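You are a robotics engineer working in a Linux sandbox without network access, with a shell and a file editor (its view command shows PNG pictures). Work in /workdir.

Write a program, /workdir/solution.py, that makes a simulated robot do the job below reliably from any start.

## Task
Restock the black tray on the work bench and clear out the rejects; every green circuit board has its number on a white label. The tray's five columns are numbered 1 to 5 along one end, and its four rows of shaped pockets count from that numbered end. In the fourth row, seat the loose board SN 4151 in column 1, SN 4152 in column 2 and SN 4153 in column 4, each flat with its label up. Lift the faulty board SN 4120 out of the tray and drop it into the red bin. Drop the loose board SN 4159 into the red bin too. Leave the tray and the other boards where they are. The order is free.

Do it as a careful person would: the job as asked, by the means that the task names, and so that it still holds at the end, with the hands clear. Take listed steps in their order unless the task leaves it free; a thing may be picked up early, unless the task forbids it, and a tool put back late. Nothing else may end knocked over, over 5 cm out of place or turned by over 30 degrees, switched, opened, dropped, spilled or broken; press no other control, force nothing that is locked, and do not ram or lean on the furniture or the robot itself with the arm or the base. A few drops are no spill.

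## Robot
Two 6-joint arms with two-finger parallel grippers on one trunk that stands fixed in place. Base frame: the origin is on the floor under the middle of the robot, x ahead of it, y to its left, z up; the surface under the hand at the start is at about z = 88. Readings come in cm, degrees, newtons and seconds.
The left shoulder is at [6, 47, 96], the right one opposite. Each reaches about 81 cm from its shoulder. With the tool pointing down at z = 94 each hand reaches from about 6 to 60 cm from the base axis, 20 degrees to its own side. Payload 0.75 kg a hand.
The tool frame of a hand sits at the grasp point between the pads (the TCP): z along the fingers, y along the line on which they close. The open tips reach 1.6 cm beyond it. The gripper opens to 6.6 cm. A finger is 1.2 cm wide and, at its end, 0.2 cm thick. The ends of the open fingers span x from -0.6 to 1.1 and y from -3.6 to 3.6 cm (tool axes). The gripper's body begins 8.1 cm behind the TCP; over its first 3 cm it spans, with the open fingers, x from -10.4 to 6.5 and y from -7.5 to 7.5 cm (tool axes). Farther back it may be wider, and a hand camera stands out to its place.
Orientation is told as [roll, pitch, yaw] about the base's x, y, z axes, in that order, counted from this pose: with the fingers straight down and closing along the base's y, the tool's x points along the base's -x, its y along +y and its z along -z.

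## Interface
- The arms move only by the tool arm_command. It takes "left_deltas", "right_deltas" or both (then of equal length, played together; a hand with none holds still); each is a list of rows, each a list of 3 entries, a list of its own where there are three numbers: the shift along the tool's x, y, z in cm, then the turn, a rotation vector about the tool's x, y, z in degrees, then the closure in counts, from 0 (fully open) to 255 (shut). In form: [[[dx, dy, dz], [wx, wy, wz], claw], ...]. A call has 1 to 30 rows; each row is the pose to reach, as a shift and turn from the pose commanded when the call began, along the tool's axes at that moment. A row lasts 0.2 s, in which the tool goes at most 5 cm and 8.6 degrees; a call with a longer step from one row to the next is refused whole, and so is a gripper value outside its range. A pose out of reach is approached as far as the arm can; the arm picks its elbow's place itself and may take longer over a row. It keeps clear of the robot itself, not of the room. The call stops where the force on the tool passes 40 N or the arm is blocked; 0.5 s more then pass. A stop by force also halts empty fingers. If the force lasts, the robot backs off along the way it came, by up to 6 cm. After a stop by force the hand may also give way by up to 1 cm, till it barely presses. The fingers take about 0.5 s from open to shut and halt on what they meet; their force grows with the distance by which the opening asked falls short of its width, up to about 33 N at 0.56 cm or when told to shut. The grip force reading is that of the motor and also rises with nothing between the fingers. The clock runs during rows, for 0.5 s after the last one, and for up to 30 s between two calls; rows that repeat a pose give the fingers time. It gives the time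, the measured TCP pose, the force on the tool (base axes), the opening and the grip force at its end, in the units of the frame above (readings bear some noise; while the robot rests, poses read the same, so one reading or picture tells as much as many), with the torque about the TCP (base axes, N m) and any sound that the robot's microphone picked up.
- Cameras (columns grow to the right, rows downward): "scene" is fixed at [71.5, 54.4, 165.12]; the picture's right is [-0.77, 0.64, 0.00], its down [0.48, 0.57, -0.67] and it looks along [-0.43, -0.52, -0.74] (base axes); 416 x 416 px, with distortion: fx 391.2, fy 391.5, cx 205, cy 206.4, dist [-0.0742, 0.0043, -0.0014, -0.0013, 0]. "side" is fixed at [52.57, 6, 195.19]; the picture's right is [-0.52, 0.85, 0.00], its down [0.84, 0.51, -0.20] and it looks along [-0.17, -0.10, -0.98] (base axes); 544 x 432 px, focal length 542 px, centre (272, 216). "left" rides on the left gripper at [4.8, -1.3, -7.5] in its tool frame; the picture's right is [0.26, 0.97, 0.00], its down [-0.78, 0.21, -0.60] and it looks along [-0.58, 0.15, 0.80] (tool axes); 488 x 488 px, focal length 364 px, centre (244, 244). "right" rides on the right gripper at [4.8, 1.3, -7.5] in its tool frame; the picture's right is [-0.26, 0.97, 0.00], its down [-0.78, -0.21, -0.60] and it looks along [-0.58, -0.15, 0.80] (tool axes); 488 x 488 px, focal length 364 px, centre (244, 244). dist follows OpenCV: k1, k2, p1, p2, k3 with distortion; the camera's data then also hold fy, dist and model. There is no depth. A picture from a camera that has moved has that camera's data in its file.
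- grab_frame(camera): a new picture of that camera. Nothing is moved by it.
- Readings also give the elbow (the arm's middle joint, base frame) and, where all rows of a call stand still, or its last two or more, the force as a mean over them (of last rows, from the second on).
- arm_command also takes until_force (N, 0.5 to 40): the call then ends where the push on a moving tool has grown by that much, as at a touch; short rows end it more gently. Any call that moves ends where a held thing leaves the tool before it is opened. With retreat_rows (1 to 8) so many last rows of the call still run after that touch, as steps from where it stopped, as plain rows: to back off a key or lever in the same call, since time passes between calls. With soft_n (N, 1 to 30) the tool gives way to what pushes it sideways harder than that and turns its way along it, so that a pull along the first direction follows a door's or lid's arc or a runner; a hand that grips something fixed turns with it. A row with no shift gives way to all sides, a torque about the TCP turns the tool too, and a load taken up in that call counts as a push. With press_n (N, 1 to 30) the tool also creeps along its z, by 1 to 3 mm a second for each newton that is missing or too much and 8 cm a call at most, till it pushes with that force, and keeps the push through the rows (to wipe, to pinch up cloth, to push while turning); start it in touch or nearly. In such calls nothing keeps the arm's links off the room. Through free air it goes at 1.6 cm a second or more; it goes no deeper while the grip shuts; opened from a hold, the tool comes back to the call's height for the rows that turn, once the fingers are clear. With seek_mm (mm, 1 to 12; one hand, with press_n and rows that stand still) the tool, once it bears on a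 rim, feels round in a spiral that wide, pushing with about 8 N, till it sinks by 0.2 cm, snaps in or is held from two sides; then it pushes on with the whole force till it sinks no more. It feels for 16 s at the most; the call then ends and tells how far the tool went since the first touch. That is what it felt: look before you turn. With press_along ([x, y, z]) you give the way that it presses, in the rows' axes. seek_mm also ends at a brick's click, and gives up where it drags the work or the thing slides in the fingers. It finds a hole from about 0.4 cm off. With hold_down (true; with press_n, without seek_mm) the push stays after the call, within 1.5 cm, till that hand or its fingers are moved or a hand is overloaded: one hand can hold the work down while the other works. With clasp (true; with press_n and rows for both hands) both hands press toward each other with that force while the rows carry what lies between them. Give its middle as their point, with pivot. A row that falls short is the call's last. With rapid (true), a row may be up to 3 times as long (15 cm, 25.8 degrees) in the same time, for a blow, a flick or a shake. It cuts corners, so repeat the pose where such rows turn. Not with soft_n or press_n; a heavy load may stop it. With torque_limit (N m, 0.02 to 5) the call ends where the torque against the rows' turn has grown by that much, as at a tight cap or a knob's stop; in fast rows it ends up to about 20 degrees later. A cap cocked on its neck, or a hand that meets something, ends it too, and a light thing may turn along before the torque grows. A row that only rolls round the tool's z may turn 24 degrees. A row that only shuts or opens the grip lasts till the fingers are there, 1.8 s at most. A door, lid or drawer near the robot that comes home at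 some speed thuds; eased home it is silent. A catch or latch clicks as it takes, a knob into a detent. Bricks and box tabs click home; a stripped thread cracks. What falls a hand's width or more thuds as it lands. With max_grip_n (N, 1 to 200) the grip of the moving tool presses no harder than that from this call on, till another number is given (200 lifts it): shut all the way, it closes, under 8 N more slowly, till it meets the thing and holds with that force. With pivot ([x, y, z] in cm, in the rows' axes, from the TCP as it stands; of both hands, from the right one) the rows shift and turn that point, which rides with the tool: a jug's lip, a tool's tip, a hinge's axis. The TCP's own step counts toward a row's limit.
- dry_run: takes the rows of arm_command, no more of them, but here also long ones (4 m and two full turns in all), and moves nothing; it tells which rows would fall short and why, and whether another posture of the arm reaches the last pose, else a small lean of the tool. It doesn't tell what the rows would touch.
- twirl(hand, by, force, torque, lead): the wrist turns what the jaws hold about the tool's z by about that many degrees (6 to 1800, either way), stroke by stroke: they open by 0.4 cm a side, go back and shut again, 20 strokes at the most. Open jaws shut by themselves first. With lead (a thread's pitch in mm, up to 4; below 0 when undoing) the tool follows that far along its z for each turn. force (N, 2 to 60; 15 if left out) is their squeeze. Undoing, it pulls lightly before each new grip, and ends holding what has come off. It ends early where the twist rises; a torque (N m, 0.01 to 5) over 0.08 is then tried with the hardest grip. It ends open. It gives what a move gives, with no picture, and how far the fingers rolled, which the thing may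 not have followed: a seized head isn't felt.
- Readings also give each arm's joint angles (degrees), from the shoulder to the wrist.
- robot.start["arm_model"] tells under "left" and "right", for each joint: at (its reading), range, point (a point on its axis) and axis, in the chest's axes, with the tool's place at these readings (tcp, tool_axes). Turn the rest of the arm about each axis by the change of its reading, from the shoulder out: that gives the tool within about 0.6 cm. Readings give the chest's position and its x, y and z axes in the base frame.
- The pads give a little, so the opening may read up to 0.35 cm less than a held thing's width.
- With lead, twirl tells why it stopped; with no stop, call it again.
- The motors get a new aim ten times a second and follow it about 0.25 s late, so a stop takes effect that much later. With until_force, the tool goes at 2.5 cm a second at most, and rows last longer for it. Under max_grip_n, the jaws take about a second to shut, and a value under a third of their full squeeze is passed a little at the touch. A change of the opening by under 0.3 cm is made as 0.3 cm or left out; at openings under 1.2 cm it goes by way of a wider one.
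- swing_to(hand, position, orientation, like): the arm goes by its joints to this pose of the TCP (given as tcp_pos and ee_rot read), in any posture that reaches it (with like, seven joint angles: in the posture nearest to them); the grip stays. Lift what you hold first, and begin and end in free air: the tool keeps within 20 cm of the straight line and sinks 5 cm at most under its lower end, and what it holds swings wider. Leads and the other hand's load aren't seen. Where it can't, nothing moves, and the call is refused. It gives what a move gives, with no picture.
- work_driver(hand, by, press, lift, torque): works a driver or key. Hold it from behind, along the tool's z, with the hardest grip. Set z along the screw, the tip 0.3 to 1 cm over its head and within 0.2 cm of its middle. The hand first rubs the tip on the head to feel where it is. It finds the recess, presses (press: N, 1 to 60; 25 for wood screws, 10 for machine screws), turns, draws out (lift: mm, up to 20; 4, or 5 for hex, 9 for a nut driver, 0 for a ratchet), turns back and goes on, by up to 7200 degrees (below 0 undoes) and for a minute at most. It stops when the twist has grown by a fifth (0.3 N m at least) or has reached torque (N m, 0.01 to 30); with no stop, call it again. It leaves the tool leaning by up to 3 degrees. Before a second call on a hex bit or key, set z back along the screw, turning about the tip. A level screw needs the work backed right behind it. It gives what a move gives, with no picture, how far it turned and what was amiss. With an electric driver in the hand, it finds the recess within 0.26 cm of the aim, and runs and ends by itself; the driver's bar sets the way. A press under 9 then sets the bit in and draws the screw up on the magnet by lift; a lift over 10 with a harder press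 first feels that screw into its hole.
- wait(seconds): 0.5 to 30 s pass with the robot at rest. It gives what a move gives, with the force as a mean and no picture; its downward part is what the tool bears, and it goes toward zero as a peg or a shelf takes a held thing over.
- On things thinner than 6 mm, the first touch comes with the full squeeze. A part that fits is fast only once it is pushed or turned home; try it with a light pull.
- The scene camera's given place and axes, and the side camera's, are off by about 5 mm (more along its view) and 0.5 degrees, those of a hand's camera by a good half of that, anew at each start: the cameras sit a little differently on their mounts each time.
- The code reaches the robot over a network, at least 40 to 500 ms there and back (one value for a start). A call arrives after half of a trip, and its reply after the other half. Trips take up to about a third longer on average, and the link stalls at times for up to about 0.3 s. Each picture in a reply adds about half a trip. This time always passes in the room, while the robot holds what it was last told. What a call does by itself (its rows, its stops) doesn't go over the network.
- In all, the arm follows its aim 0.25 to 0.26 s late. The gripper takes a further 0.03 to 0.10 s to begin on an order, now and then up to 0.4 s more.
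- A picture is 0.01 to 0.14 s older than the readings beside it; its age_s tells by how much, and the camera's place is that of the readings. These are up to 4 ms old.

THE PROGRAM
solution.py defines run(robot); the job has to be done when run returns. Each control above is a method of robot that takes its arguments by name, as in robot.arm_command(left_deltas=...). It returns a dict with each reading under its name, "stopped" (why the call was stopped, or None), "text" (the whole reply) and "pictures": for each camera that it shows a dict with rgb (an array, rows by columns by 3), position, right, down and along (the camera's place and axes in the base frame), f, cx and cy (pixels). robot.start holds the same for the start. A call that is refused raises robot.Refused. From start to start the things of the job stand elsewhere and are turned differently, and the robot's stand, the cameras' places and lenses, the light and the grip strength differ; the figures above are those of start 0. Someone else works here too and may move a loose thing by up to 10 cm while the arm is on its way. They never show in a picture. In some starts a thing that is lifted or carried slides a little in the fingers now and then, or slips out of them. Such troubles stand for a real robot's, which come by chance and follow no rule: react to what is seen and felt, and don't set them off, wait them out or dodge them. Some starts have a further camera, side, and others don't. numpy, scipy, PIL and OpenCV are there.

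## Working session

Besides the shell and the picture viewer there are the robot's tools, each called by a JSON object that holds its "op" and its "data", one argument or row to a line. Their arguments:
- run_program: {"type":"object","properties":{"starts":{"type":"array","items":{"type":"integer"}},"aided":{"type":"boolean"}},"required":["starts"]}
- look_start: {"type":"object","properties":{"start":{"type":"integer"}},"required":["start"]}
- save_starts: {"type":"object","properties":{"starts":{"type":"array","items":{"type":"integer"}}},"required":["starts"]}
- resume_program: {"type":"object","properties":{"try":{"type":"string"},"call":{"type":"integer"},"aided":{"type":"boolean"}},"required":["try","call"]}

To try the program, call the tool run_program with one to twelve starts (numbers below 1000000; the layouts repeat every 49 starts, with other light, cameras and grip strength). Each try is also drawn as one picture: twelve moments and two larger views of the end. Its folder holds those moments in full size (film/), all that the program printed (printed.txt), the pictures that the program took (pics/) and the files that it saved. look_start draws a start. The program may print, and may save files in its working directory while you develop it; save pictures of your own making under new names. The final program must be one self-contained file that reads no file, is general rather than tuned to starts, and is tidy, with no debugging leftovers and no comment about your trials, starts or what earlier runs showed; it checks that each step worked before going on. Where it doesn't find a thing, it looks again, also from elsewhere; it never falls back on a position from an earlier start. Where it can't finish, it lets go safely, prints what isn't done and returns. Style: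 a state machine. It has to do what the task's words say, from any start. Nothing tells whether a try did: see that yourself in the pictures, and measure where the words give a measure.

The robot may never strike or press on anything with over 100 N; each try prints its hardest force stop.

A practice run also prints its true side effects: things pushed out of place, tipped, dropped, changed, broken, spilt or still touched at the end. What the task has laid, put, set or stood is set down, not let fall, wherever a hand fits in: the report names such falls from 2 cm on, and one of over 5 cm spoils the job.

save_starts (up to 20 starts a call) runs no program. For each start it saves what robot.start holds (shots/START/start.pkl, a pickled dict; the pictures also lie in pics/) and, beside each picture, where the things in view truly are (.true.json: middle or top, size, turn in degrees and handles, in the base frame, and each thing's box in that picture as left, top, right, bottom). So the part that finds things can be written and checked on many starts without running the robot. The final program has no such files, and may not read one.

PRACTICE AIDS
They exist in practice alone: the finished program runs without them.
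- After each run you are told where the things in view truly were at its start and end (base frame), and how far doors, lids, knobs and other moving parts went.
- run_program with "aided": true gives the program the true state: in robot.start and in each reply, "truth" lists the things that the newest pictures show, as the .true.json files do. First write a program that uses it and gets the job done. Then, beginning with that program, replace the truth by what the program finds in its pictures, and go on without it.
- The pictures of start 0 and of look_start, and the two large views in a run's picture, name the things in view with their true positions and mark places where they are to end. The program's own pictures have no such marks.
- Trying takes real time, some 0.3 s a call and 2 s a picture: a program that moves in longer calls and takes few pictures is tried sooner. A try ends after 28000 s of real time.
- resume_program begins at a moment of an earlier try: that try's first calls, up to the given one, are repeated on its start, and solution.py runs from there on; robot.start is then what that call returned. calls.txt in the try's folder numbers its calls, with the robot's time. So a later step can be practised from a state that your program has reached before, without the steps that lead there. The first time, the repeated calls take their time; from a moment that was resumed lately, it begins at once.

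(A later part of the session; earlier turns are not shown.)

```bash
cd /workdir && sed -n 420,470p src/70_job.py; cat src/60_scene.py src/25_hand.py src/20_view.py
```

```text
    def recover(self):
        arm = self.arm
        if arm is None:
            return self.make_room if self.setbacks < 3 else None
        if arm.load is not None and arm.opening < EMPTY:
            self.lose(apply(arm.tool, arm.load[:3, 3]))
        if arm.load is not None:
            self.mishaps += 1
            return self.lift if self.mishaps < MAX_MISHAPS and self.setbacks < MAX_SETBACKS else self.put_back
        if arm.claw == 255:
            arm.set_opening(max(arm.opening + 0.6, 2.2))
        arm.move(arm.within_reach(raised(arm.tool, 3)), 0.5)
        arm.rise()
        if self.setbacks >= MAX_SETBACKS:
            return self.finish
        return self.choose if self.calibrated else self.locate_tray

    def put_back(self):
        """Sets the board down where it first lay; if that fails too, lets it go from as low as the hand gets."""
        arm, home = self.arm, self.order.home
        if self.mishaps <= MAX_MISHAPS + 1:
            self.use(arm).travel(home @ inv(arm.load))
            for height in (1.8, 0.1):
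                arm.settle(raised(home, height) @ inv(arm.load), arm.load[:3, 3], 0.2)
        self.let_go(RELEASE_GAP)
        return self.choose if self.setbacks < MAX_SETBACKS else self.finish

    def review(self):
        """Looks once more at each seated board."""
        for order in self.orders:
            if order.done and order.destination != BIN and not order.reviewed and order.tries < MAX_TRIES:
                order.done, order.reviewed, self.board = False, True, order.board
                return self.inspect
        return self.finish

    def finish(self):
        if self.arm:
            self.park(self.arm)
        return None


def run(robot):
    Job(robot).run()
# ---------------------------------------------------------------- what is known about the bench

class Fix(namedtuple('Fix', 'arm joints seen')):
    """A pose as a hand's camera saw it. In the base frame it follows the arm's latest calibration."""

    @property
    def camera(self):
        return self.arm.tool_at(self.joints) @ self.arm.mount

    @property
    def pose(self):
        return self.camera @ self.seen


class Board:
    def __init__(self):
        self.fix, self.evidence = None, np.zeros((4, 10))
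        self.visits, self.missing = 0, False

    @property
    def pose(self):
        return self.fix.pose

    @property
    def place(self):
        return self.pose[:3, 3]

    @property
    def number(self):
        return number_from(self.evidence)

    def note(self, arm, view, T):
        self.fix, self.missing = Fix(arm, arm.joints, T), False
        self.evidence += read_label(view, T)


class Scene:
    """Takes the pictures and keeps track of the tray, the bin and the boards."""

    def __init__(self, robot, arms):
        self.robot, self.arms, self.finder = robot, arms, BoardFinder()
        self.bench, self.boards = BENCH, []
        self.bin, self.bin_sure = None, False
        self.tray_fix = self.tray_covariance = None
        self.tray_seen = False                              # in the latest picture
        self.tray_fixes = []                                # what the calibration rests on
        self.open_views = {arm: [] for arm in arms}         # kept until the camera's place on the hand is known

    @property
    def tray(self):
        return self.tray_fix.pose

    def look(self, arm):
        """A new picture of this hand's camera. It updates the held board and the tray."""
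        view = View(self.robot.grab_frame(camera=arm.name)['pictures'][arm.name])
        if arm in self.open_views and arm.opening > FULL_OPENING - 0.08:
            self.open_views[arm] = self.open_views[arm][-9:] + [view]
            mount = fit_mount(self.open_views[arm], arm.mount)
            if mount is not None:
                arm.mount = mount
                del self.open_views[arm]
                self.calibrate()
        view.camera = arm.tool @ arm.mount
        hide_fingers(view, arm.mount, arm.opening)
        if arm.load is not None:
            self.follow_load(arm, view)
        self.tray_seen = self.tray_fix is not None and self.follow_tray(arm, view)
        return view

    def follow_load(self, arm, view):
        """Measures the held board, also where it has swung in the fingers, and marks what it hides."""
        sighting = self.finder.refine(view, inv(arm.mount) @ arm.load)
        for swing in (0, 20, -20, 40, -40):
            if sighting is None or sighting.match < (0.8 if swing == 0 else 0):
                R = turn((0, swing, 0))
                sighting = self.finder.measure(view, inv(arm.mount) @ pose(R, TIP - R @ TIP) @ arm.load) or sighting
        if sighting is None or box_distance(apply(inv(arm.mount @ sighting.pose), TIP), *CONNECTOR) > 0.6:
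            raise Setback('the board is not in the fingers as it should be')
        arm.load = arm.mount @ sighting.pose
        outline = np.vstack([np.c_[BOARD_OUTLINE, np.full(6, z)] for z in (0, -BOARD_THICKNESS)])
        hidden = np.zeros_like(view.clear)
        for points in [outline[[0, 1, 4, 5, 6, 7, 10, 11]], outline[[1, 2, 3, 4, 7, 8, 9, 10]]] + [box_corners(*part) for part in TALL_PARTS]:
            fill_hull(hidden, view.pixels(apply(sighting.pose, points)), 1)
        view.clear[cv2.dilate(hidden, np.ones((9, 9), np.uint8)) > 0] = 0

    def follow_tray(self, arm, view):
        """Refines the tray's pose from the pocket rims in view; tells whether that worked."""
        T = inv(view.camera) @ self.tray
        eye = inv(T)[:3, 3]
        shift, angle = gap(self.tray_fix.camera, view.camera) if self.tray_fix.arm is arm else (100, 100)
        doubt = min(0.01 + 0.008 * shift + 0.003 * angle, 0.6)
        covariance = self.tray_covariance + spread(eye * (1, 1, 0), doubt, 1.5 * doubt)
        for reaches, extra in (((4, 3), 0), ((9, 5, 3), 0.2), ((18, 10, 5, 3), 0.6)):
            if extra or doubt < 0.06:
                fitted, looked, found, posterior = fit_pockets(view, T, POCKETS, reaches, covariance + spread(eye * (1, 1, 0), extra, extra))
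                if looked.sum() < 12:
                    break
                if found.sum() > max(0.65 * looked.sum(), 10 + 100 * extra):
                    self.tray_fix, self.tray_covariance = Fix(arm, arm.joints, fitted), posterior
                    return True
        return False

    def search(self, view):
        return self.finder.search(view, self.bench + np.array([BOARD_THICKNESS, INSERT_HEIGHT - 0.5, INSERT_HEIGHT + TRAY_RIM]))

    def search_tray(self, arm, view, sightings):
        """Finds the tray afresh."""
        T = find_tray(view, sightings, self.tray_fix and inv(view.camera) @ self.tray)
        if T is not None:
            self.tray_fix, self.tray_covariance = Fix(arm, arm.joints, T), spread(inv(T)[:3, 3] * (1, 1, 0), 0.3, 0.5)
            self.tray_seen = self.follow_tray(arm, view)

    def spot_bin(self, views):
        """Updates the bin; tells whether these pictures show it beyond doubt."""
        self.bin, self.bin_sure = find_bin(views, self.bench) or (self.bin, False)
        return self.bin_sure

    def scan(self, arm, view):
        """Takes in all that a picture shows."""
        sightings = self.search(view)
        if not self.tray_seen:
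            self.search_tray(arm, view, sightings)
        if not self.bin_sure:
            self.spot_bin([view])
        for sighting in sightings:
            if np.linalg.norm(sighting.pose[:3, 3]) < 48:
                T = view.camera @ sighting.pose
                board = next((b for b in self.boards if np.all(np.less(gap(b.pose, T), (3, 25)))), None)
                if board is None:
                    board = Board()
                    self.boards.append(board)
                board.note(arm, view, sighting.pose)

    def watch(self, arm, view, board):
        """Measures a board where it is expected; tells whether it is there."""
        expected = inv(view.camera) @ board.pose
        sightings = [self.finder.refine(view, expected)]
        if sightings[0] is None or sightings[0].match < 0.8:
            sightings.append(self.finder.measure(view, expected))
        best = max(filter(None, sightings), key=lambda s: s.match, default=None)
        if best is None or best.match < 0.65 or gap(best.pose, expected)[0] > 3:
            return False
        board.note(arm, view, best.pose)
        return True

    def calibrate(self):
        """Finds the joints' offsets that make all sightings of the tray agree on one pose, on a level bench."""
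        def residuals(x):
            self.arms[0].offsets, self.arms[1].offsets, self.bench = x[:6], x[6:12], BENCH + x[12]
            tray = anchor @ twist(x[13:])
            errors = [x[:12] / 2.5, [x[12] / 0.4, (tray[2, 3] - self.bench - INSERT_HEIGHT) / 0.15], tray[2, :2] / 0.006]
            for fix in self.tray_fixes:
                T, point = fix.pose, inv(fix.seen)[:3, 3] * (1, 1, 0)
                errors += [(apply(T, point) - apply(tray, point)) / 0.15, turn_vector(inv(tray) @ T) / 0.25]
            return np.concatenate(errors)
        if self.tray_fixes:
            anchor = self.tray_fixes[-1].pose
            start = np.r_[self.arms[0].offsets, self.arms[1].offsets, self.bench - BENCH, np.zeros(6)]
            return residuals(least_squares(residuals, start, loss='soft_l1', f_scale=2, x_scale='jac', max_nfev=20, ftol=1e-4).x)

    # -- where things are

    def pocket_of(self, board):
        """The pocket in which this board seems to lie, or None."""
        return next((p for p in POCKETS if np.all(np.less(gap(self.tray @ seat(*p), board.pose), (1.5, 15)))), None)

    def seated(self, board, pocket):
        """Whether the board lies flat on the supports of this pocket."""
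        corners = apply(inv(self.tray @ seat(*pocket)) @ board.pose, BOARD_CORNERS)
        return np.abs(corners[:, :2] - BOARD_OUTLINE).max() < 0.8 and np.abs(corners[:, 2]).max() < 0.45

    def in_bin(self, board):
        if self.bin is None:
            return False
        return np.all(np.abs(apply(inv(self.bin), board.place)) < (*BIN_INNER, BIN_HEIGHT - 0.5))

    def wall_room(self, points):
        """The least distance of these points from the walls of the tray and of the bin."""
        room = wall_distance(apply(inv(self.tray), points), TRAY_OUTER, TRAY_INNER, TRAY_RIM)
        if self.bin is None:
            return room
        return min(room, wall_distance(apply(inv(self.bin), points), BIN_OUTER, BIN_INNER, BIN_HEIGHT))
# ---------------------------------------------------------------- the hand (tool frame)

FULL_OPENING, EMPTY = 6.6, 0.6         # shut fingers hold no connector below the second opening
TIP = np.array([0.37, 0, 1.66])
WRIST = np.array([0, 0, -20.0])
# Sections of a finger: z, its span in x, and its span in y counted from half the opening.
FINGER = [(1.66, -0.2, 0.95, 0.0, 0.15), (-2.2, -1.4, 2.1, 0.28, 2.1), (-4.6, -2.2, 3.3, 0.4, 2.7),
          (-6.0, -2.3, 2.8, 0.4, 2.7)]
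FINGER_CORNERS = np.array([(x, y, z) for z, x0, x1, y0, y1 in FINGER for x in (x0, x1) for y in (y0, y1)])
FINGER_EDGES = np.vstack([(1 - u) * FINGER_CORNERS[:-4] + u * FINGER_CORNERS[4:] for u in np.linspace(0, 1, 12) ** 1.6])
# Faces of the gripper's body that look toward the fingertips: spans in x and y, and z.
BODY_FACES = [(-2.7, 2.7, -7.5, 7.5, -8.0), (3.0, 6.5, -3.0, 3.0, -6.5), (-10.4, -4.0, -4.5, 4.5, -9.5)]
BODY = np.array([(x, y, z) for x0, x1, y0, y1, z in BODY_FACES
                 for x in np.linspace(x0, x1, 5) for y in np.linspace(y0, y1, 11)])
MOUNTS = {'left': pose(turn((-31.164, -23.989, 72.442)), (4.82, -1.29, -7.45)),
          'right': pose(turn((-25.691, -33.379, 100.8)), (4.82, 1.29, -7.45))}


def downward(pitch, yaw):
    """Orientation of a tool that points down; with a pitch above zero its camera looks more steeply."""
    return turn((0, 0, yaw)) @ turn((0, pitch, 0)) @ np.diag([-1.0, 1, -1])


def finger_points(opening, side, points):
    return (points + (0, opening / 2, 0)) * (1, side, 1)


def hand_points(opening):
    """Points on the gripper's body and on the edges of the fingers."""
    return np.vstack([BODY] + [finger_points(opening, side, FINGER_EDGES) for side in (-1, 1)])


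def hide_fingers(view, mount, opening):
    """Marks the fingers in a hand camera's picture; `mount` is the camera's pose in the tool frame."""
    for side in (-1, 1):
        corners = finger_points(opening, side, FINGER_CORNERS)
        for k in range(0, len(corners) - 4, 4):
            fill_hull(view.clear, view.pixels(apply(inv(mount), corners[k:k + 8])), 0)
    view.clear = cv2.erode(view.clear, np.ones((9, 9), np.uint8))


def fit_mount(views, mount):
    """The camera's pose on the hand, from the outline of the open fingers; None if that isn't clear."""
    weights = [np.exp(4 * (blur(view.features[..., 0], 12) - 5)) for view in views]
    backlit = sum(w * view.features[..., 0] for w, view in zip(weights, views)) / sum(weights)
    points, tangents = [], []
    for side in (-1, 1):
        back, front = np.array([(-0.15, side * 3.32, 1.66), (0.9, side * 3.32, 1.66)])
        flank = (0.78, side * 0.84, -3) if side * mount[1, 3] > 0 else (0.89, side * 0.22, -3)
        for a, b in ((back + (-0.89, side * 0.22, -3), back), (back, front), (front, front + flank)):
            points += [a + u * (b - a) for u in np.linspace(0.12, 0.88, 12)]
            tangents += [side * (a - b) / np.linalg.norm(a - b)] * 12
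    prior = inv(mount), np.diag([1 / 0.2 ** 2] * 3 + [1 / 0.004 ** 2] * 3)
    T, _, found, _ = fit_edges(views[0], backlit, inv(mount), np.array(points), np.array(tangents), (24, 12, 6, 4, 3), prior,
                               lambda T: np.ones(len(points), bool))
    return inv(T) if found.reshape(6, 12).mean(axis=1).min() > 0.6 else None

# ---------------------------------------------------------------- pictures

class View:
    """One picture, without distortion. `camera` is its pose in the base frame, as far as it is known."""

    def __init__(self, picture):
        self.K = np.array([[picture['f'], 0, picture['cx'] - 0.5],
                           [0, picture.get('fy', picture['f']), picture['cy'] - 0.5], [0, 0, 1.0]])
        rgb = np.ascontiguousarray(picture['rgb'])
        if picture.get('dist') is not None:
            rgb = cv2.undistort(rgb, self.K, np.asarray(picture['dist'], float))
        self.rgb = rgb.astype(np.float32)
        self.size = rgb.shape[1], rgb.shape[0]
        axes = np.array([picture['right'], picture['down'], picture['along']], float).T
        self.camera = pose(Rotation.from_matrix(axes).as_matrix(), picture['position'])
        self.clear = np.ones(rgb.shape[:2], np.uint8)
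        self.features = features(self.rgb)

    def pixels(self, points):
        """Pixels of points that are given in the camera's frame."""
        q = np.asarray(points) @ self.K.T
        return q[..., :2] / np.maximum(q[..., 2:], 0.05)

    def inside(self, pixels, border=0):
        return np.all((pixels >= border) & (pixels <= np.array(self.size) - 1 - border), axis=-1)

    def on_level(self, pixels, z):
        """Where the rays through these pixels meet the height z."""
        rays = np.c_[pixels, np.ones(len(pixels))] @ (self.camera[:3, :3] @ np.linalg.inv(self.K)).T
        return self.camera[:3, 3] + rays * ((z - self.camera[2, 3]) / np.minimum(rays[:, 2], -1e-3))[:, None]

    def rectify(self, image, T, grid, mode=cv2.INTER_LINEAR):
        """Resamples a picture on a grid in the plane z = 0 of the pose T (camera frame)."""
        H = self.K @ T[:3, [0, 1, 3]] @ grid.to_plane
        return cv2.warpPerspective(image, H, grid.size, flags=mode | cv2.WARP_INVERSE_MAP)

    def green_area(self, T, x, y):
        """How many square cm of a rectangle with these half sides, about the pose T (base frame), look like a board."""
        green = self.clear * (blur(self.features[..., 1], 3) > 0.035)
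        return self.rectify(green, inv(self.camera) @ T, Grid(-x, x, -y, y, 4), cv2.INTER_NEAREST).sum() / 16


class Grid:
    """Samples of a plane: rows run along its x, columns along its y."""

    def __init__(self, x0, x1, y0, y1, per_cm):
        self.per_cm = per_cm
        self.size = round((y1 - y0) * per_cm), round((x1 - x0) * per_cm)
        step = 1 / per_cm
        self.to_plane = np.array([[0, step, x0 + step / 2], [step, 0, y0 + step / 2], [0, 0, 1]])
        self.y, self.x = np.meshgrid(y0 + step * (np.arange(self.size[0]) + 0.5),
                                     x0 + step * (np.arange(self.size[1]) + 0.5))

    def pixels(self, points):
        return (np.asarray(points)[:, 1::-1] - self.to_plane[1::-1, 2]) * self.per_cm


def features(rgb):
    """Two channels that depend little on the light: log brightness and greenness."""
    r, g, b = cv2.split(rgb)
    total = r + g + b
    return cv2.merge([np.log(total / 3 + 12), np.clip((g - (r + 3 * b) / 4) / (total + 90), 0, 0.12)])


def find_edges(view, image, T, points, tangents, reach):
    """Looks, across each model edge, for the step from dark (left of the tangent) to bright.

    Gives the pixels found, the edges' normals in the picture and the heights of the steps."""
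    at = view.pixels(apply(T, points))
    along = view.pixels(apply(T, points + 0.02 * tangents)) - at
    along /= np.linalg.norm(along, axis=1, keepdims=True) + 1e-9
    normals = np.c_[-along[:, 1], along[:, 0]]
    steps = np.arange(-reach - 3, reach + 4)
    line = at[:, None] + steps[:, None] * normals[:, None]
    profile = np.mean([np.exp(cv2.remap(image, (line + k * along[:, None]).astype(np.float32), None, cv2.INTER_LINEAR))
                       for k in (-1.5, 0, 1.5)], axis=0)
    bright, dark = profile[:, 3:-1] + 0.5 * profile[:, 4:], profile[:, 1:-3] + 0.5 * profile[:, :-4]
    before, peak, after = ((bright - dark)[:, k:k + 2 * reach + 1] for k in range(3))
    step = np.log(bright / dark)[:, 1:-1] * (peak >= np.maximum(before, after))
    k = np.argmax(np.minimum(step, 0.3 + 0.1 * step) * (1 - 0.5 * (steps[3:-3] / reach) ** 2), axis=1)
    before, peak, after, step = (a[np.arange(len(k)), k] for a in (before, peak, after, step))
    offset = steps[k + 3] + np.clip(0.5 * (before - after) / np.minimum(before - 2 * peak + after, -1e-6), -1, 1)
    return at + offset[:, None] * normals, normals, step


def fit_edges(view, image, T, points, tangents, reaches, prior, shown):
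    """Refines the pose T (camera frame) of an edge model; `shown` tells which of its points can be seen.

    Gives the pose, the points that were looked for, those that were found, and the pose's information matrix."""
    looked = found = np.zeros(len(points), bool)
    A = np.zeros((6, 6))
    for reach in reaches:
        looked = shown(T)
        found = np.zeros(len(points), bool)
        if looked.sum() < 12:
            break
        model = points[looked]
        target, normals, step = find_edges(view, image, T, model, tangents[looked], reach)
        for scale in (reach, 0.5 * reach, 0.3 * reach):
            P = apply(T, model)
            at = view.pixels(P)
            error = np.sum((target - at) * normals, axis=1)
            weight = np.clip(step / 0.25, 0, 1) * np.clip(1 - (error / max(scale, 1.2)) ** 2, 0, 1) ** 2
            d = (normals @ view.K[:2] - np.outer(np.sum(normals * at, axis=1), [0, 0, 1])) / P[:, 2:] @ T[:3, :3]
            J = np.c_[d, np.cross(model, d)]
            A = (J.T * weight) @ J / max(scale / 2, 1) ** 2
            off = inv(T) @ prior[0]
            b = J.T @ (weight * error) / max(scale / 2, 1) ** 2 + prior[1] @ np.r_[off[:3, 3], np.radians(turn_vector(off))]
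            T = T @ twist(np.linalg.solve(A + prior[1], b))
        found[looked] = (step > 0.1) & (np.abs(error) < 1.2)
    return T, looked, found, A
```

```bash
cd /workdir && cut -c1-200 src/28_label.py; cut -c1-200 src/30_board.py; cat src/45_bin.py; cat dev/debug.py dev/ed.py dev/sb.py dev/show.py dev/t23.py build.py
```

```text
# ---------------------------------------------------------------- the label

SIX = [(9.2, 11.4), (8, 13.1), (6.1, 13.5), (3.3, 12.2), (2, 7), (2.9, 2), (5.9, 0.6), (8.6, 1.7), (9.6, 4.6), (8.6, 7.3),
       (6.1, 8.3), (3.4, 7.4), (2.1, 5.3)]
DIGIT_STROKES = [      # in a cell 11.4 wide; the digits are 14.1 high
    [(5.7, 0.6), (2.8, 2), (1.7, 7), (2.8, 12.1), (5.7, 13.5), (8.6, 12.1), (9.7, 7), (8.6, 2), (5.7, 0.6)],
    [(2.3, 10.9), (6.05, 13.5), (6.05, 0.7), (2.2, 0.7), (9.8, 0.7)],
    [(2.1, 10.6), (3.2, 12.7), (5.7, 13.5), (8.2, 12.7), (9.2, 10.3), (8.2, 7.7), (3.5, 3.6), (1.9, 0.7), (9.7, 0.7)],
    [(2, 10.8), (3.1, 12.8), (5.7, 13.5), (8.2, 12.7), (9.2, 10.5), (8, 8.2), (4.9, 7.2), (8.4, 6.3), (9.6, 3.9), (8.4, 1.4),
     (5.7, 0.6), (2.9, 1.4), (1.7, 3.3)],
    [(7.9, 0.6), (7.9, 13.5), (1.2, 3.9), (10.2, 3.9)],
    [(9, 13.3), (2.9, 13.3), (2.3, 7), (4, 8.1), (6, 8.4), (8.6, 7.3), (9.6, 4.6), (8.5, 1.7), (5.6, 0.6), (3, 1.2), (1.8, 2.8)],
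    SIX,
    [(1.7, 13.3), (9.6, 13.3), (6.3, 7.5), (4.9, 3.4), (4.6, 0.6)],
    [(5.7, 7.3), (3.1, 8.3), (2.2, 10.6), (3.2, 12.8), (5.7, 13.5), (8.2, 12.8), (9.2, 10.6), (8.3, 8.3), (5.7, 7.3), (2.8, 6.3),
     (1.8, 3.9), (2.8, 1.4), (5.7, 0.6), (8.6, 1.4), (9.6, 3.9), (8.6, 6.3), (5.7, 7.3)],
    [(11.4 - x, 14.1 - y) for x, y in SIX]]
LABEL_GRID = Grid(3.25, 3.925, 0.5, 2.025, 40)
DIGIT_PITCH = 13       # samples of that grid


def digit_pictures(sigma):
    pictures = []
    for stroke in DIGIT_STROKES:
        paper = np.full((170, 194), 255, np.uint8)
        cv2.polylines(paper, [np.int32([(40 + 10 * x, 156 - 10 * y) for x, y in stroke])], False, 0, 16)
        small = cv2.resize(paper.astype(np.float32), (22, 19), interpolation=cv2.INTER_AREA)
        pictures.append(blur(small, sigma)[:, 5:17].copy())
    return pictures


DIGITS = [digit_pictures(sigma) for sigma in (0.9, 1.3, 1.8)]


def read_label(view, T):
    """Evidence for the ten digits in each of the four places of a label; T is the board's pose (camera frame)."""
    worth = min((28 - np.linalg.norm(apply(T, (3.6, 1.2, 0))) * 364 / view.K[0, 0]) / 8, 1.5)
    if worth <= 0 or view.rectify(view.clear, T, LABEL_GRID, cv2.INTER_NEAREST).min() == 0:
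        return np.zeros((4, 10))
    label = view.rectify(view.rgb, T, LABEL_GRID, cv2.INTER_CUBIC).mean(axis=2)
    readings = []
    for digits in DIGITS:
        match = np.stack([cv2.matchTemplate(label, digit, cv2.TM_CCOEFF_NORMED) for digit in digits])
        shifts = match.shape[2] - 3 * DIGIT_PITCH
        places = np.stack([match[:, :, k * DIGIT_PITCH:k * DIGIT_PITCH + shifts] for k in range(4)])
        total = places.max(axis=1).mean(axis=0)
        row, shift = np.unravel_index(total.argmax(), total.shape)
        readings.append(places[:, :, row, max(shift - 1, 0):shift + 2].max(axis=2))
    scores = max(readings, key=lambda reading: reading.max(axis=1).mean())
    return -np.log(1.02 - scores) * worth * (scores.max(axis=1).min() > 0.68)


def number_from(evidence):
    """The number that the evidence shows, or None while a digit is in doubt."""
    second, best = np.sort(evidence, axis=1)[:, -2:].T
    return int(evidence.argmax(axis=1) @ [1000, 100, 10, 1]) if (best - second).min() > 0.4 else None

# ---------------------------------------------------------------- the circuit board
# Board frame: origin in the middle of the top face, x from the connector to the label, z up.

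BOARD_OUTLINE = np.array([(-4.6, -2.9), (4.6, -2.9), (4.6, 2.9), (-1.4, 2.9), (-1.4, 1.0), (-4.6, 1.0)])
BOARD_CORNERS = np.c_[BOARD_OUTLINE, np.zeros(6)]
BOARD_THICKNESS = 0.16
BOARD_BOX = box_corners(-4.6, 4.6, -2.9, 2.9, -BOARD_THICKNESS, 1.2)
CONNECTOR = (-4.27, -2.56, -2.7, 0.87, 0, 1.2)
TALL_PARTS = [CONNECTOR, (-2.56, -1.95, -2.4, 0.5, 0, 0.7), (1.3, 2.3, -2.4, -1.4, 0, 1.0), (2.9, 3.9, -2.2, -1.2, 0, 1.0)]
LOW_PARTS = [(-0.85, -0.35, -2.05, -0.85, 0, 0.25), (-1.35, -0.6, -0.3, 0.25, 0, 0.3), (-0.92, -0.05, 1.42, 2.52, 0, 0.35),
             (0.65, 1.72, -0.25, 0.8, 0, 0.15), (0.92, 1.52, 1.47, 2.28, 0, 0.35), (1.98, 2.88, 1.76, 2.23, 0, 0.35),
             (2.43, 2.82, -0.82, -0.05, 0, 0.2)]
FACE_GRID = Grid(-5.1, 5.1, -3.4, 3.4, 15)
COARSE = [(5.0, 24, 4, 12), (2.5, 14, 3, 10)]     # stages of alignment: blur, window, stride, rounds
FINE = [(1.3, 8, 2, 8), (0.6, 5, 1, 8)]

Sighting = namedtuple('Sighting', 'pose match share')


class BoardFinder:
    """Finds boards in a picture by laying the picture of a board's top face over it."""

    def __init__(self):
        face = cv2.imdecode(np.frombuffer(base64.b64decode(BOARD_FACE), np.uint8), cv2.IMREAD_COLOR)
        self.face = features(face[..., ::-1].astype(np.float32))
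        body = np.zeros(self.face.shape[:2], np.uint8)
        cv2.fillPoly(body, [np.round(FACE_GRID.pixels(BOARD_OUTLINE) * 16).astype(np.int32)], 1, shift=4)
        self.body = cv2.erode(body, np.ones((3, 3), np.uint8))
        self.kernels = [(yaw, self.kernel(yaw)) for yaw in range(0, 360, 15)]

    def kernel(self, yaw):
        """Matched filter for a turned board, at 3 samples a cm; a perfect match gives about 1."""
        grid = Grid(-6.5, 6.5, -6.5, 6.5, 3)
        H = np.linalg.inv(FACE_GRID.to_plane) @ flat(0, 0, 0, -yaw)[:3, :3] @ grid.to_plane
        face, body = (cv2.warpPerspective(blur(a, 3), H, grid.size, flags=cv2.INTER_LINEAR | cv2.WARP_INVERSE_MAP)
                      for a in (self.face, self.body.astype(np.float32)))
        around = cv2.dilate(body, np.ones((5, 5)))
        dark = (face[..., 0] - (face[..., 0] * body).sum() / body.sum()) * (body > 0.9)
        dark -= dark.sum() * body / body.sum()
        green = (face[..., 1] - 0.8 * (face[..., 1] * around).sum() / around.sum()) * around
        return cv2.merge([0.5 * dark / (dark ** 2).sum(), 0.5 * green / (green * face[..., 1]).sum()])

    def usable(self, view, T, fine):
        """Per channel, the samples of the face that this picture shows undisturbed."""
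        eye = inv(T)[:3, 3]
        seen = view.rectify(view.clear, T, FACE_GRID, cv2.INTER_NEAREST)
        level = np.ones_like(seen)
        for part in TALL_PARTS + LOW_PARTS if fine else TALL_PARTS[2:]:
            c = box_corners(*part)
            fill_hull(level, FACE_GRID.pixels(c + (c - eye) * c[:, 2:] / (eye[2] - c[:, 2:])), 0)
        if fine:
            inner = seen * cv2.erode(level, np.ones((2, 2), np.uint8)) * self.body
            return cv2.merge([inner, inner]).astype(np.float32)
        return cv2.merge([seen * level * self.body * (FACE_GRID.x > -2.0).astype(np.uint8), seen * level]).astype(np.float32)

    @staticmethod
    def contrast(image, mask, sigma, window, stride):
        """Band-passed copy of an image with the same contrast everywhere; only masked samples count."""
        def shrink(a):
            return blur(a, sigma)[::stride, ::stride]

        def mean(a):
            return blur(a * weight, window / stride) / (blur(weight, window / stride) + 1e-4)
        weight = shrink(mask)
        band = shrink(image * mask) / (weight + 1e-4)
        band -= mean(band)
        return band / np.sqrt(mean(band ** 2) + np.float32([0.03, 0.006]) ** 2), weight

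    def align(self, view, T, stages, prior=None):
        """Refines a board's pose T (camera frame). Gives the pose, the match (-1 to 1) and the share in view.

        `prior` is a pose and six weights that hold the result near it."""
        match = share = 0.0
        for sigma, window, stride, rounds in stages:
            eye = inv(T)[:3, 3]
            if T[2, 3] < 4 or eye[2] < max(2.5, 0.2 * np.linalg.norm(eye)):
                return T, -1.0, 0.0
            fine = stride == 1
            mask = self.usable(view, T, fine)
            share = float((view.rectify(view.clear, T, FACE_GRID, cv2.INTER_NEAREST) * self.body).sum() / self.body.sum())
            if share < 0.12:
                return T, -1.0, share
            coarseness = FACE_GRID.per_cm * T[2, 3] / view.K[0, 0]
            source = blur(view.features, 0.4 / coarseness)
            model, weight = self.contrast(self.face, mask, math.hypot(sigma, 0.6 * coarseness), window, stride)
            use = weight > 0.6
            x, y = FACE_GRID.x[::stride, ::stride, None], FACE_GRID.y[::stride, ::stride, None]
            for _ in range(rounds):
                seen, _ = self.contrast(view.rectify(source, T, FACE_GRID), mask, sigma, window, stride)
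                error = (model - seen) * use
                trust = use * np.float32([1, 0.3 if fine else 1]) / (1 + (blur(error ** 2, 1.5 + 2 / stride) / 0.6) ** 2)
                gx, gy = np.gradient((model + seen) * (0.5 * FACE_GRID.per_cm / stride), axis=(0, 1))
                eye = inv(T)[:3, 3]
                gz = (gx * (x - eye[0]) + gy * (y - eye[1])) / eye[2]
                J = np.stack([gx, gy, gz, gz * y, -gz * x, gy * x - gx * y], -1)[use]
                weighted = J * trust[use][:, None]
                A, b = weighted.T @ J + np.diag([1, 1, 1, 30, 30, 30]), weighted.T @ error[use]
                if prior is not None:
                    off = inv(T) @ prior[0]
                    A += np.diag(prior[1])
                    b += prior[1] * np.r_[off[:3, 3], np.radians(turn_vector(off))]
                step = np.linalg.solve(A, b)
                step /= max(1, np.abs(step[:3]).max() / 1.0, np.abs(step[3:]).max() / 0.15)
                T = T @ twist(step)
                if np.abs(step[:3]).max() + 4 * np.abs(step[3:]).max() < 0.004 * stride ** 2:
                    break
            channel = use & np.array([True, not fine])
            a, b = model[channel], seen[channel]
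            match = float(a @ b / (np.linalg.norm(a) * np.linalg.norm(b) + 1e-6))
        return T, match, share

    def measure(self, view, T, prior=None):
        """The board near the pose T (camera frame) as a Sighting, or None."""
        T, match, _ = self.align(view, T, COARSE, prior)
        if match < 0.45:
            return None
        return self.refine(view, T, prior)

    def refine(self, view, T, prior=None):
        T, match, share = self.align(view, T, FINE, prior)
        return Sighting(T, match, share) if match > 0.55 else None

    def guesses(self, view, z, reach=48):
        """Likely poses (base frame) of boards that lie about level at the height z, the best first."""
        x, y = view.camera[:2, 3]
        grid = Grid(x - reach, x + reach, y - reach, y + reach, 3)
        T = inv(view.camera) @ flat(0, 0, z, 0)
        ahead = (T[2, 0] * grid.x + T[2, 1] * grid.y + T[2, 3]) > 5
        seen = view.rectify(view.clear, T, grid, cv2.INTER_NEAREST) * ahead
        top = view.rectify(blur(view.features, 40 / (view.camera[2, 3] - z)), T, grid)
        green = top[..., 1] * seen
        dark = (top[..., 0] - blur(top[..., 0] * seen, 5) / (blur(seen.astype(np.float32), 5) + 1e-3)) * seen
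        best, best_yaw = np.zeros(seen.shape, np.float32), np.zeros(seen.shape)
        for yaw, kernel in self.kernels:
            score = cv2.filter2D(green, -1, kernel[..., 1]) + cv2.filter2D(dark * (blur(green, 3) > 0.015), -1, kernel[..., 0])
            best_yaw[score > best] = yaw
            best = np.maximum(best, score)
        peaks = np.argwhere((best == cv2.dilate(best, np.ones((9, 9)))) & (best > 0.12) & (blur(green, 4) > 0.015))
        peaks = sorted(map(tuple, peaks), key=lambda at: -best[at])[:24]
        return [flat(grid.x[at], grid.y[at], z, best_yaw[at]) for at in peaks]

    def search(self, view, heights):
        """All boards in a picture, as Sightings."""
        found = []
        for z in heights:
            for guess in self.guesses(view, z):
                if any(np.linalg.norm(view.pixels(s.pose[:3, 3]) - view.pixels((inv(view.camera) @ guess)[:3, 3]))
                       < 2.5 * view.K[0, 0] / s.pose[2, 3] for s in found):
                    continue
                for yaw in (0, 180, 25, -25):
                    sighting = self.measure(view, inv(view.camera) @ guess @ flat(0, 0, 0, yaw))
                    if sighting:
                        if all(gap(sighting.pose, s.pose)[0] > 2.5 for s in found):
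                            found.append(sighting)
                        break
        return found
# ---------------------------------------------------------------- the bin
# Bin frame: origin in the middle of its foot, x along its long side.

BIN_OUTER, BIN_INNER, BIN_HEIGHT = (8.0, 5.75), (7.4, 5.15), 6.0
BIN_BOX = box_corners(-BIN_OUTER[0], BIN_OUTER[0], -BIN_OUTER[1], BIN_OUTER[1], 0, BIN_HEIGHT)
BIN_STEPS = np.vstack([np.zeros(3), np.diag([1, 1, 8]), -np.diag([1, 1, 8])])      # in x, y and yaw


def red_on_level(view, grid, z):
    """What a picture shows of a level plane, and which of that is red."""
    r, g, b = cv2.split(blur(view.rgb, 1))
    T = inv(view.camera) @ flat(0, 0, z, 0)
    seen = view.rectify(view.clear, T, grid, cv2.INTER_NEAREST) * (T[2, 0] * grid.x + T[2, 1] * grid.y + T[2, 3] > 3)
    return seen, seen * view.rectify((r - np.maximum(g, b) > 0.2 * (r + 30)).astype(np.uint8), T, grid, cv2.INTER_NEAREST)


def red_patch(views, z):
    """The middle of the largest red patch in these pictures, if it is large enough to be part of the bin."""
    x, y = views[-1].camera[:2, 3]
    grid = Grid(x - 45, x + 45, y - 45, y + 45, 2)
    red = np.max([red_on_level(view, grid, z)[1] for view in views], axis=0)
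    _, labels = cv2.connectedComponents(cv2.dilate(red, np.ones((7, 7), np.uint8)))
    patch = (labels == np.bincount(labels[red > 0], minlength=1).argmax()) & (red > 0)
    return (grid.x[patch].mean(), grid.y[patch].mean()) if patch.sum() > 30 * grid.per_cm ** 2 else None


class BinEvidence:
    """What some pictures show of red things round a place, in the plane of the bin's rim."""

    def __init__(self, views, bench, middle):
        self.bench = bench
        self.grid = Grid(middle[0] - 17, middle[0] + 17, middle[1] - 17, middle[1] + 17, 4)
        self.layers = [(view.camera[:3, 3], *red_on_level(view, self.grid, bench + BIN_HEIGHT)) for view in views]
        self.red_area = sum(red.sum() for _, _, red in self.layers) / self.grid.per_cm ** 2

    def mismatch(self, place):
        """The area that is red outside the outline of a bin at this x, y and yaw, or not red just inside it."""
        P = apply(flat(place[0], place[1], self.bench, place[2]), BIN_BOX)
        count = 0
        for eye, seen, red in self.layers:
            outline = np.zeros_like(red)
            fill_hull(outline, self.grid.pixels(eye + (P - eye) * (eye[2] - P[:, 2].max()) / (eye[2] - P[:, 2:])), 1)
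            border = outline - cv2.erode(outline, np.ones((13, 13), np.uint8))
            count += cv2.countNonZero(red & (1 - outline) | border & (seen - red))
        return count / self.grid.per_cm ** 2

    def climb(self, place):
        for size in (1, 0.5, 0.25, 0.12):
            for _ in range(10):
                step = min(size * BIN_STEPS, key=lambda step: self.mismatch(place + step))
                place = place + step
                if not step.any():
                    break
        return place


def find_bin(views, bench):
    """The pose (base frame) of the red bin and whether the pictures leave no doubt about it; None without a bin."""
    middle = red_patch(views, bench + BIN_HEIGHT)
    if middle is None:
        return None
    evidence = BinEvidence(views, bench, middle)
    places = [evidence.climb(np.array([*middle, yaw])) for yaw in range(0, 180, 30)]
    best = min(places, key=evidence.mismatch)
    rivals = [best + step for step in BIN_STEPS[1:]]
    rivals += [p for p in places if level_distance(p, best) > 1.2 or abs(wrap(2 * (p[2] - best[2]))) > 20]
    least = evidence.mismatch(best)
    return flat(best[0], best[1], bench, best[2]), least < 0.12 * evidence.red_area and min(map(evidence.mismatch, rivals)) > least + 4


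def bin_is_at(view, T):
    """Whether a picture shows the bin at this pose (base frame)."""
    evidence = BinEvidence([view], T[2, 3], T[:2, 3])
    return evidence.red_area > 8 and evidence.mismatch((*T[:2, 3], yaw_of(T))) < 4 + 0.15 * evidence.red_area

# ================= development only =================
import pickle, time, sys, traceback
np.set_printoptions(precision=2, suppress=True, linewidth=220)
_LOG = open('log.txt', 'w'); _REC = []; _ST = {'truth': None, 'state': '', 't': 0, 'n': 0, 'calls': 0}
def log(*a):
    print('%4d %6.1f' % (_ST['calls'], _ST['t']), *a, file=_LOG, flush=True)
class _Spy:
    def __init__(s, r): s.r = r; s.start = r.start; s.Refused = r.Refused
    def __getattr__(s, name):
        def call(**kw):
            rep = getattr(s.r, name)(**kw)
            _ST['calls'] += 1
            _ST['t'] = rep.get('time_s', _ST['t'])
            if name == 'grab_frame':
                _ST['truth'] = rep.get('truth'); _ST['pic'] = rep['pictures'][kw['camera']]
            if rep.get('stopped'): log('STOPPED', rep['stopped'])
            _ST['rep'] = rep
            return rep
        return call
def _rel(I):
    w = min(WAYS, key=lambda w: gap(pose(downward(0, w.yaw)), I)[1]); return '%d%s' % (w.yaw, turn_vector(downward(0, w.yaw).T @ I[:3, :3]).round(1))
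def _fmt(T): return '%s rpy%s' % (T[:3, 3], Rotation.from_matrix(T[:3, :3]).as_euler('xyz', degrees=True).round(1))
_look = Scene.look
def _look2(self, arm):
    err = None; view = None; before = self.tray if self.tray_fix else None; load0 = arm.load
    try:
        view = _look(self, arm)
    except Setback as e:
        err = e
    _ST['n'] += 1
    cv2.imwrite('p%03d.png' % _ST['n'], _ST['pic']['rgb'][..., ::-1])
    _REC.append(dict(n=_ST['n'], state=_ST['state'], arm=arm.name, joints=arm.joints, offsets=arm.offsets, tool=arm.tool, mount=arm.mount, opening=arm.opening, load=arm.load, load0=load0,
                     tray0=before, tray=self.tray if self.tray_fix else None, tray_seen=self.tray_seen, bin=self.bin, bench=self.bench, boards=[(b.pose, b.number) for b in self.boards],
                     pic={k: v for k, v in _ST['pic'].items() if k != 'rgb'}, truth=_ST['truth'], calls=_ST['calls']))
    s = '  p%d %s tcp%s op%.2f' % (_ST['n'], arm.name[0], arm.tool[:3, 3], arm.opening)
    if self.tray_seen and before is not None:
        pt = apply(inv(before), arm.tool[:3, 3]) * (1, 1, 0); d = inv(before) @ self.tray
        L = spread(-pt, 1, 0) ; M = np.c_[np.eye(3), -np.cross(np.eye(3), pt)]
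        s += ' tray d%s %.2f sd%s' % (apply(d, pt) - pt, gap(before, self.tray)[1], np.sqrt(np.diag(M @ self.tray_covariance @ M.T)))
    if arm.load is not None and not err:
        I = inv(arm.load); s += ' tip@board%s r%s' % (apply(I, TIP) - GRIP_POINT, _rel(I))
    log(s, err or '')
    if err: raise err
    return view
Scene.look = _look2
_watch = Scene.watch
def _watch2(self, arm, view, board):
    b = board.pose; ok = _watch(self, arm, view, board); I = inv(board.pose) @ arm.tool
    log('    watch', ok, board.number, _fmt(board.pose), 'd%.2f' % gap(b, board.pose)[0], 'tip', apply(I, TIP) - GRIP_POINT, _rel(I))
    return ok
Scene.watch = _watch2
_scan = Scene.scan
def _scan2(self, arm, view):
    _scan(self, arm, view)
    log('    scan', [(tuple(b.pose[:3, 3].round(1).tolist()), round(yaw_of(b.pose)), b.number) for b in self.boards if not self.pocket_of(b)], [self.pocket_of(b) for b in self.boards if self.pocket_of(b)])
Scene.scan = _scan2
_spot = Scene.spot_bin
def _spot2(self, view):
    r = _spot(self, view)
    if self.bin is not None: log('    bin', r, self.bin_sure, self.bin[:2, 3], round(yaw_of(self.bin)))
    return r
Scene.spot_bin = _spot2
_cal = Scene.calibrate
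def _cal2(self):
    r = _cal(self)
    if r is not None and len(self.tray_fixes) in (5, 10): log('    cal', self.arms[0].offsets, self.arms[1].offsets, '%.2f' % self.bench, 'rms %.2f' % np.sqrt(np.mean(r[16:] ** 2)), _fmt(self.tray), [a.mount[:3, 3] - MOUNTS[a.name][:3, 3] for a in self.arms])
Scene.calibrate = _cal2
_steer = Job.steer
def _steer2(self, target, height, tol):
    e = _steer(self, target, height, tol)
    log('    steer h%.2f' % height, 'mean', e[[0, 1, 2]].mean(0), 'max', np.abs(e).max(0))
    return e
Job.steer = _steer2
_plan = plan_grip
def plan_grip(scene, arms, board, target, *a):
    g = _plan(scene, arms, board, target, *a)
    log('    grip', g and (g.arm.name, g.way.yaw, round(g.cost, 1), round(g.opening, 2), apply(g.tool, TIP) - GRIP_POINT, _rel(g.tool), room(scene, g.arm, board @ g.tool, g.opening)))
    return g
_fm = fit_mount
def fit_mount(views, mount):
    m = _fm(views, mount); log('    mount', len(views), m if m is None else (m[:3, 3] - mount[:3, 3], turn_vector(inv(mount) @ m))); return m
_ga = View.green_area
def _ga2(self, *a):
    r = _ga(self, *a); log('    green %.1f' % r); return r
View.green_area = _ga2
_bia = bin_is_at
def bin_is_at(view, T):
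    e = BinEvidence([view], T[2, 3], T[:2, 3]); r = _bia(view, T); log('    bin_is_at', r, e.red_area, e.mismatch((*T[:2, 3], yaw_of(T)))); return r
_play = Arm.play
def _play2(self, path):
    q0, s0 = self.joints, self.slack
    _play(self, path)
    if VERBOSE: log('      play n%d' % len(path), path[-1] - q0, 'err', self.joints - path[-1], 's0', s0, 'xyz', self.tool[:3, 3] - self.tool_at(path[-1])[:3, 3])
Arm.play = _play2
VERBOSE = True
def _wrap_state(name):
    f = getattr(Job, name)
    def g(self):
        _ST['state'] = name; log(name.upper(), self.order.number if self.order else '')
        try:
            return f(self)
        except Setback as e:
            log('SETBACK', name, e); raise
    g.__name__ = name
    setattr(Job, name, g)
for _n in 'make_room check_cameras locate_tray calibrate seek search inspect prepare approach take lift carry_to_pocket insert release carry_to_bin drop recover put_back review finish turn_over lay_aside'.split():
    if hasattr(Job, _n): _wrap_state(_n)
def run(robot):
    t = time.time()
    try:
        Job(_Spy(robot)).run()
    except Exception:
        log(traceback.format_exc()); print(traceback.format_exc()[-600:])
    finally:
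        pickle.dump(_REC, open('rec.pkl', 'wb'))
        print('pics', _ST['n'], 'calls', _ST['calls'], 'sim %.0f' % _ST['t'], 'real %.0f' % (time.time() - t))
def sub(f,a,b,n=1):
    f='/workdir/'+f; s=open(f).read(); assert s.count(a)>=1,(f,a); assert n==0 or s.count(a)==n,(f,a,s.count(a)); open(f,'w').write(s.replace(a,b))
def between(f,a,b,new):
    f='/workdir/'+f; s=open(f).read(); i=s.index(a); j=s.index(b,i) if b else len(s); open(f,'w').write(s[:i]+new+s[j:])
# python3 dev/sb.py run [before] [after] : log lines round each setback
import sys,glob
b=int(sys.argv[2]) if len(sys.argv)>2 else 8; a=int(sys.argv[3]) if len(sys.argv)>3 else 2
for d in sorted(glob.glob('/workdir/runs/%s*'%sys.argv[1])):
    L=[l.rstrip() for l in open(d+'/log.txt') if '  play' not in l]; last=-1; n=0
    for i,l in enumerate(L):
        if 'SETBACK' in l and n<int(sys.argv[4] if len(sys.argv)>4 else 4):
            n+=1; print('==',d.split('/')[-1])
            for j in range(max(last+1,i-b),min(len(L),i+a+1)): print(L[j][:5]+L[j][12:190]); last=j
import sys
sys.path.insert(0,'/workdir/dev')
from core import *
def rec(run): 
    d=glob.glob('/workdir/runs/%s'%run)[0]; return d,{r['n']:r for r in pickle.load(open(d+'/rec.pkl','rb'))}
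def getview(d,r,hide=True):
    v=View({**r['pic'],'rgb':cv2.imread(d+'/p%03d.png'%r['n'])[...,::-1]}); v.camera=r['tool']@r['mount']
    if hide: hide_fingers(v,r['mount'],r['opening'])
    return v
def pic(d,r,ov=True):
    v=getview(d,r)
    if not ov: return v.rgb[...,::-1].astype(np.uint8).copy()
    C=inv(v.camera)
    im=overlay(v,tray=None if r['tray'] is None else C@r['tray'])
    if r['load'] is not None: draw(im,v,inv(r['mount'])@r['load'],BOARD_OUTLINE)
    if r['bin'] is not None:
        x,y=BIN_OUTER; P=[(-x,-y,6),(-x,y,6),(x,y,6),(x,-y,6)]
        if apply(C@r['bin'],P)[:,2].min()>1: draw(im,v,C@r['bin'],P,(255,255,0))
    return im
if __name__=='__main__':
    d,R=rec(sys.argv[1]); ns=[int(a) for a in sys.argv[2:] if a.isdigit()]
    cv2.imwrite('/workdir/v/a.png',mont([pic(d,R[n],'raw' not in sys.argv) for n in ns],3 if len(ns)!=4 else 2,labels=['%d %s'%(n,R[n]['state']) for n in ns]))
# offline test of the grip planner
import sys; sys.path.insert(0,'/workdir/dev')
from layouts import *
import itertools
from scipy.optimize import least_squares, minimize
exec(open('/workdir/src/00_head.py').read())
for f in ('50_arm','60_scene','65_grip'): exec(compile(open('/workdir/src/%s.py'%f).read(),f,'exec'))
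class R: pass
def world(s):
    r=R(); r.start=pickle.load(open('/workdir/shots/%d/start.pkl'%s,'rb')); arms=[Arm(r,'left'),Arm(r,'right')]
    L=layout(s); sc=Scene.__new__(Scene); sc.bench=88; sc.bin=L['bin']; sc.tray_fix=R(); sc.tray_fix.pose=L['tray']
    return sc,arms,L
def desc(sc,g,B):
    if g is None: return 'NONE'
    e=Rotation.from_matrix((downward(0,g.way.yaw).T@g.tool[:3,:3])).as_euler('YXZ',degrees=True)
    tip=apply(g.tool,TIP)-GRIP_POINT
    return '%s%4d c%4.1f l%3.0f t%3.0f o%.2f a%5.2f r%4.2f w%.1f'%(g.arm.name[0],g.way.yaw,g.cost,*e[:2],g.opening,tip[0]+tip[1],tip[2],min(9,room(sc,g.arm,B@g.tool,g.opening)[0]))
if __name__=='__main__':
  for s in [0,4,5,6,10,13,14,15,23,31,32,36]:
    sc,arms,L=world(s); Bs=sorted(L['boards'],key=lambda B:B[1,3]); o='%2d'%s; t=time.time()
    for B,tg in zip(Bs+[sc.tray@seat(4,5)],[(4,1),(4,2),(4,4),None,None]):
        g=plan_grip(sc,arms if tg else arms[:1],B,sc.tray@seat(*tg) if tg else None)
        o+=' | '+desc(sc,g,B)
        if g and not tg and place_in_bin(sc,g.arm,inv(g.tool)) is None: o+=' NOBIN'
    print(o,'%.1fs'%(time.time()-t))
import glob,sys,textwrap
parts=[open(f).read().strip('\n') for f in sorted(glob.glob('/workdir/src/*.py'))]
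face=open('/workdir/dev/face.txt').read().replace('\n','')
data="# ---------------------------------------------------------------- data\n\n# The top face of a board, as a JPEG picture on FACE_GRID.\nBOARD_FACE = (\n"+'\n'.join("    '%s'"%l for l in textwrap.wrap(face,116))+")\n"
s='\n\n\n'.join(parts)+'\n\n\n'+data
if 'dev' in sys.argv: s+=open('/workdir/dev/debug.py').read()
open('/workdir/solution.py','w').write(s)
compile(s,'solution.py','exec'); print(len(s.splitlines()),'lines')
```

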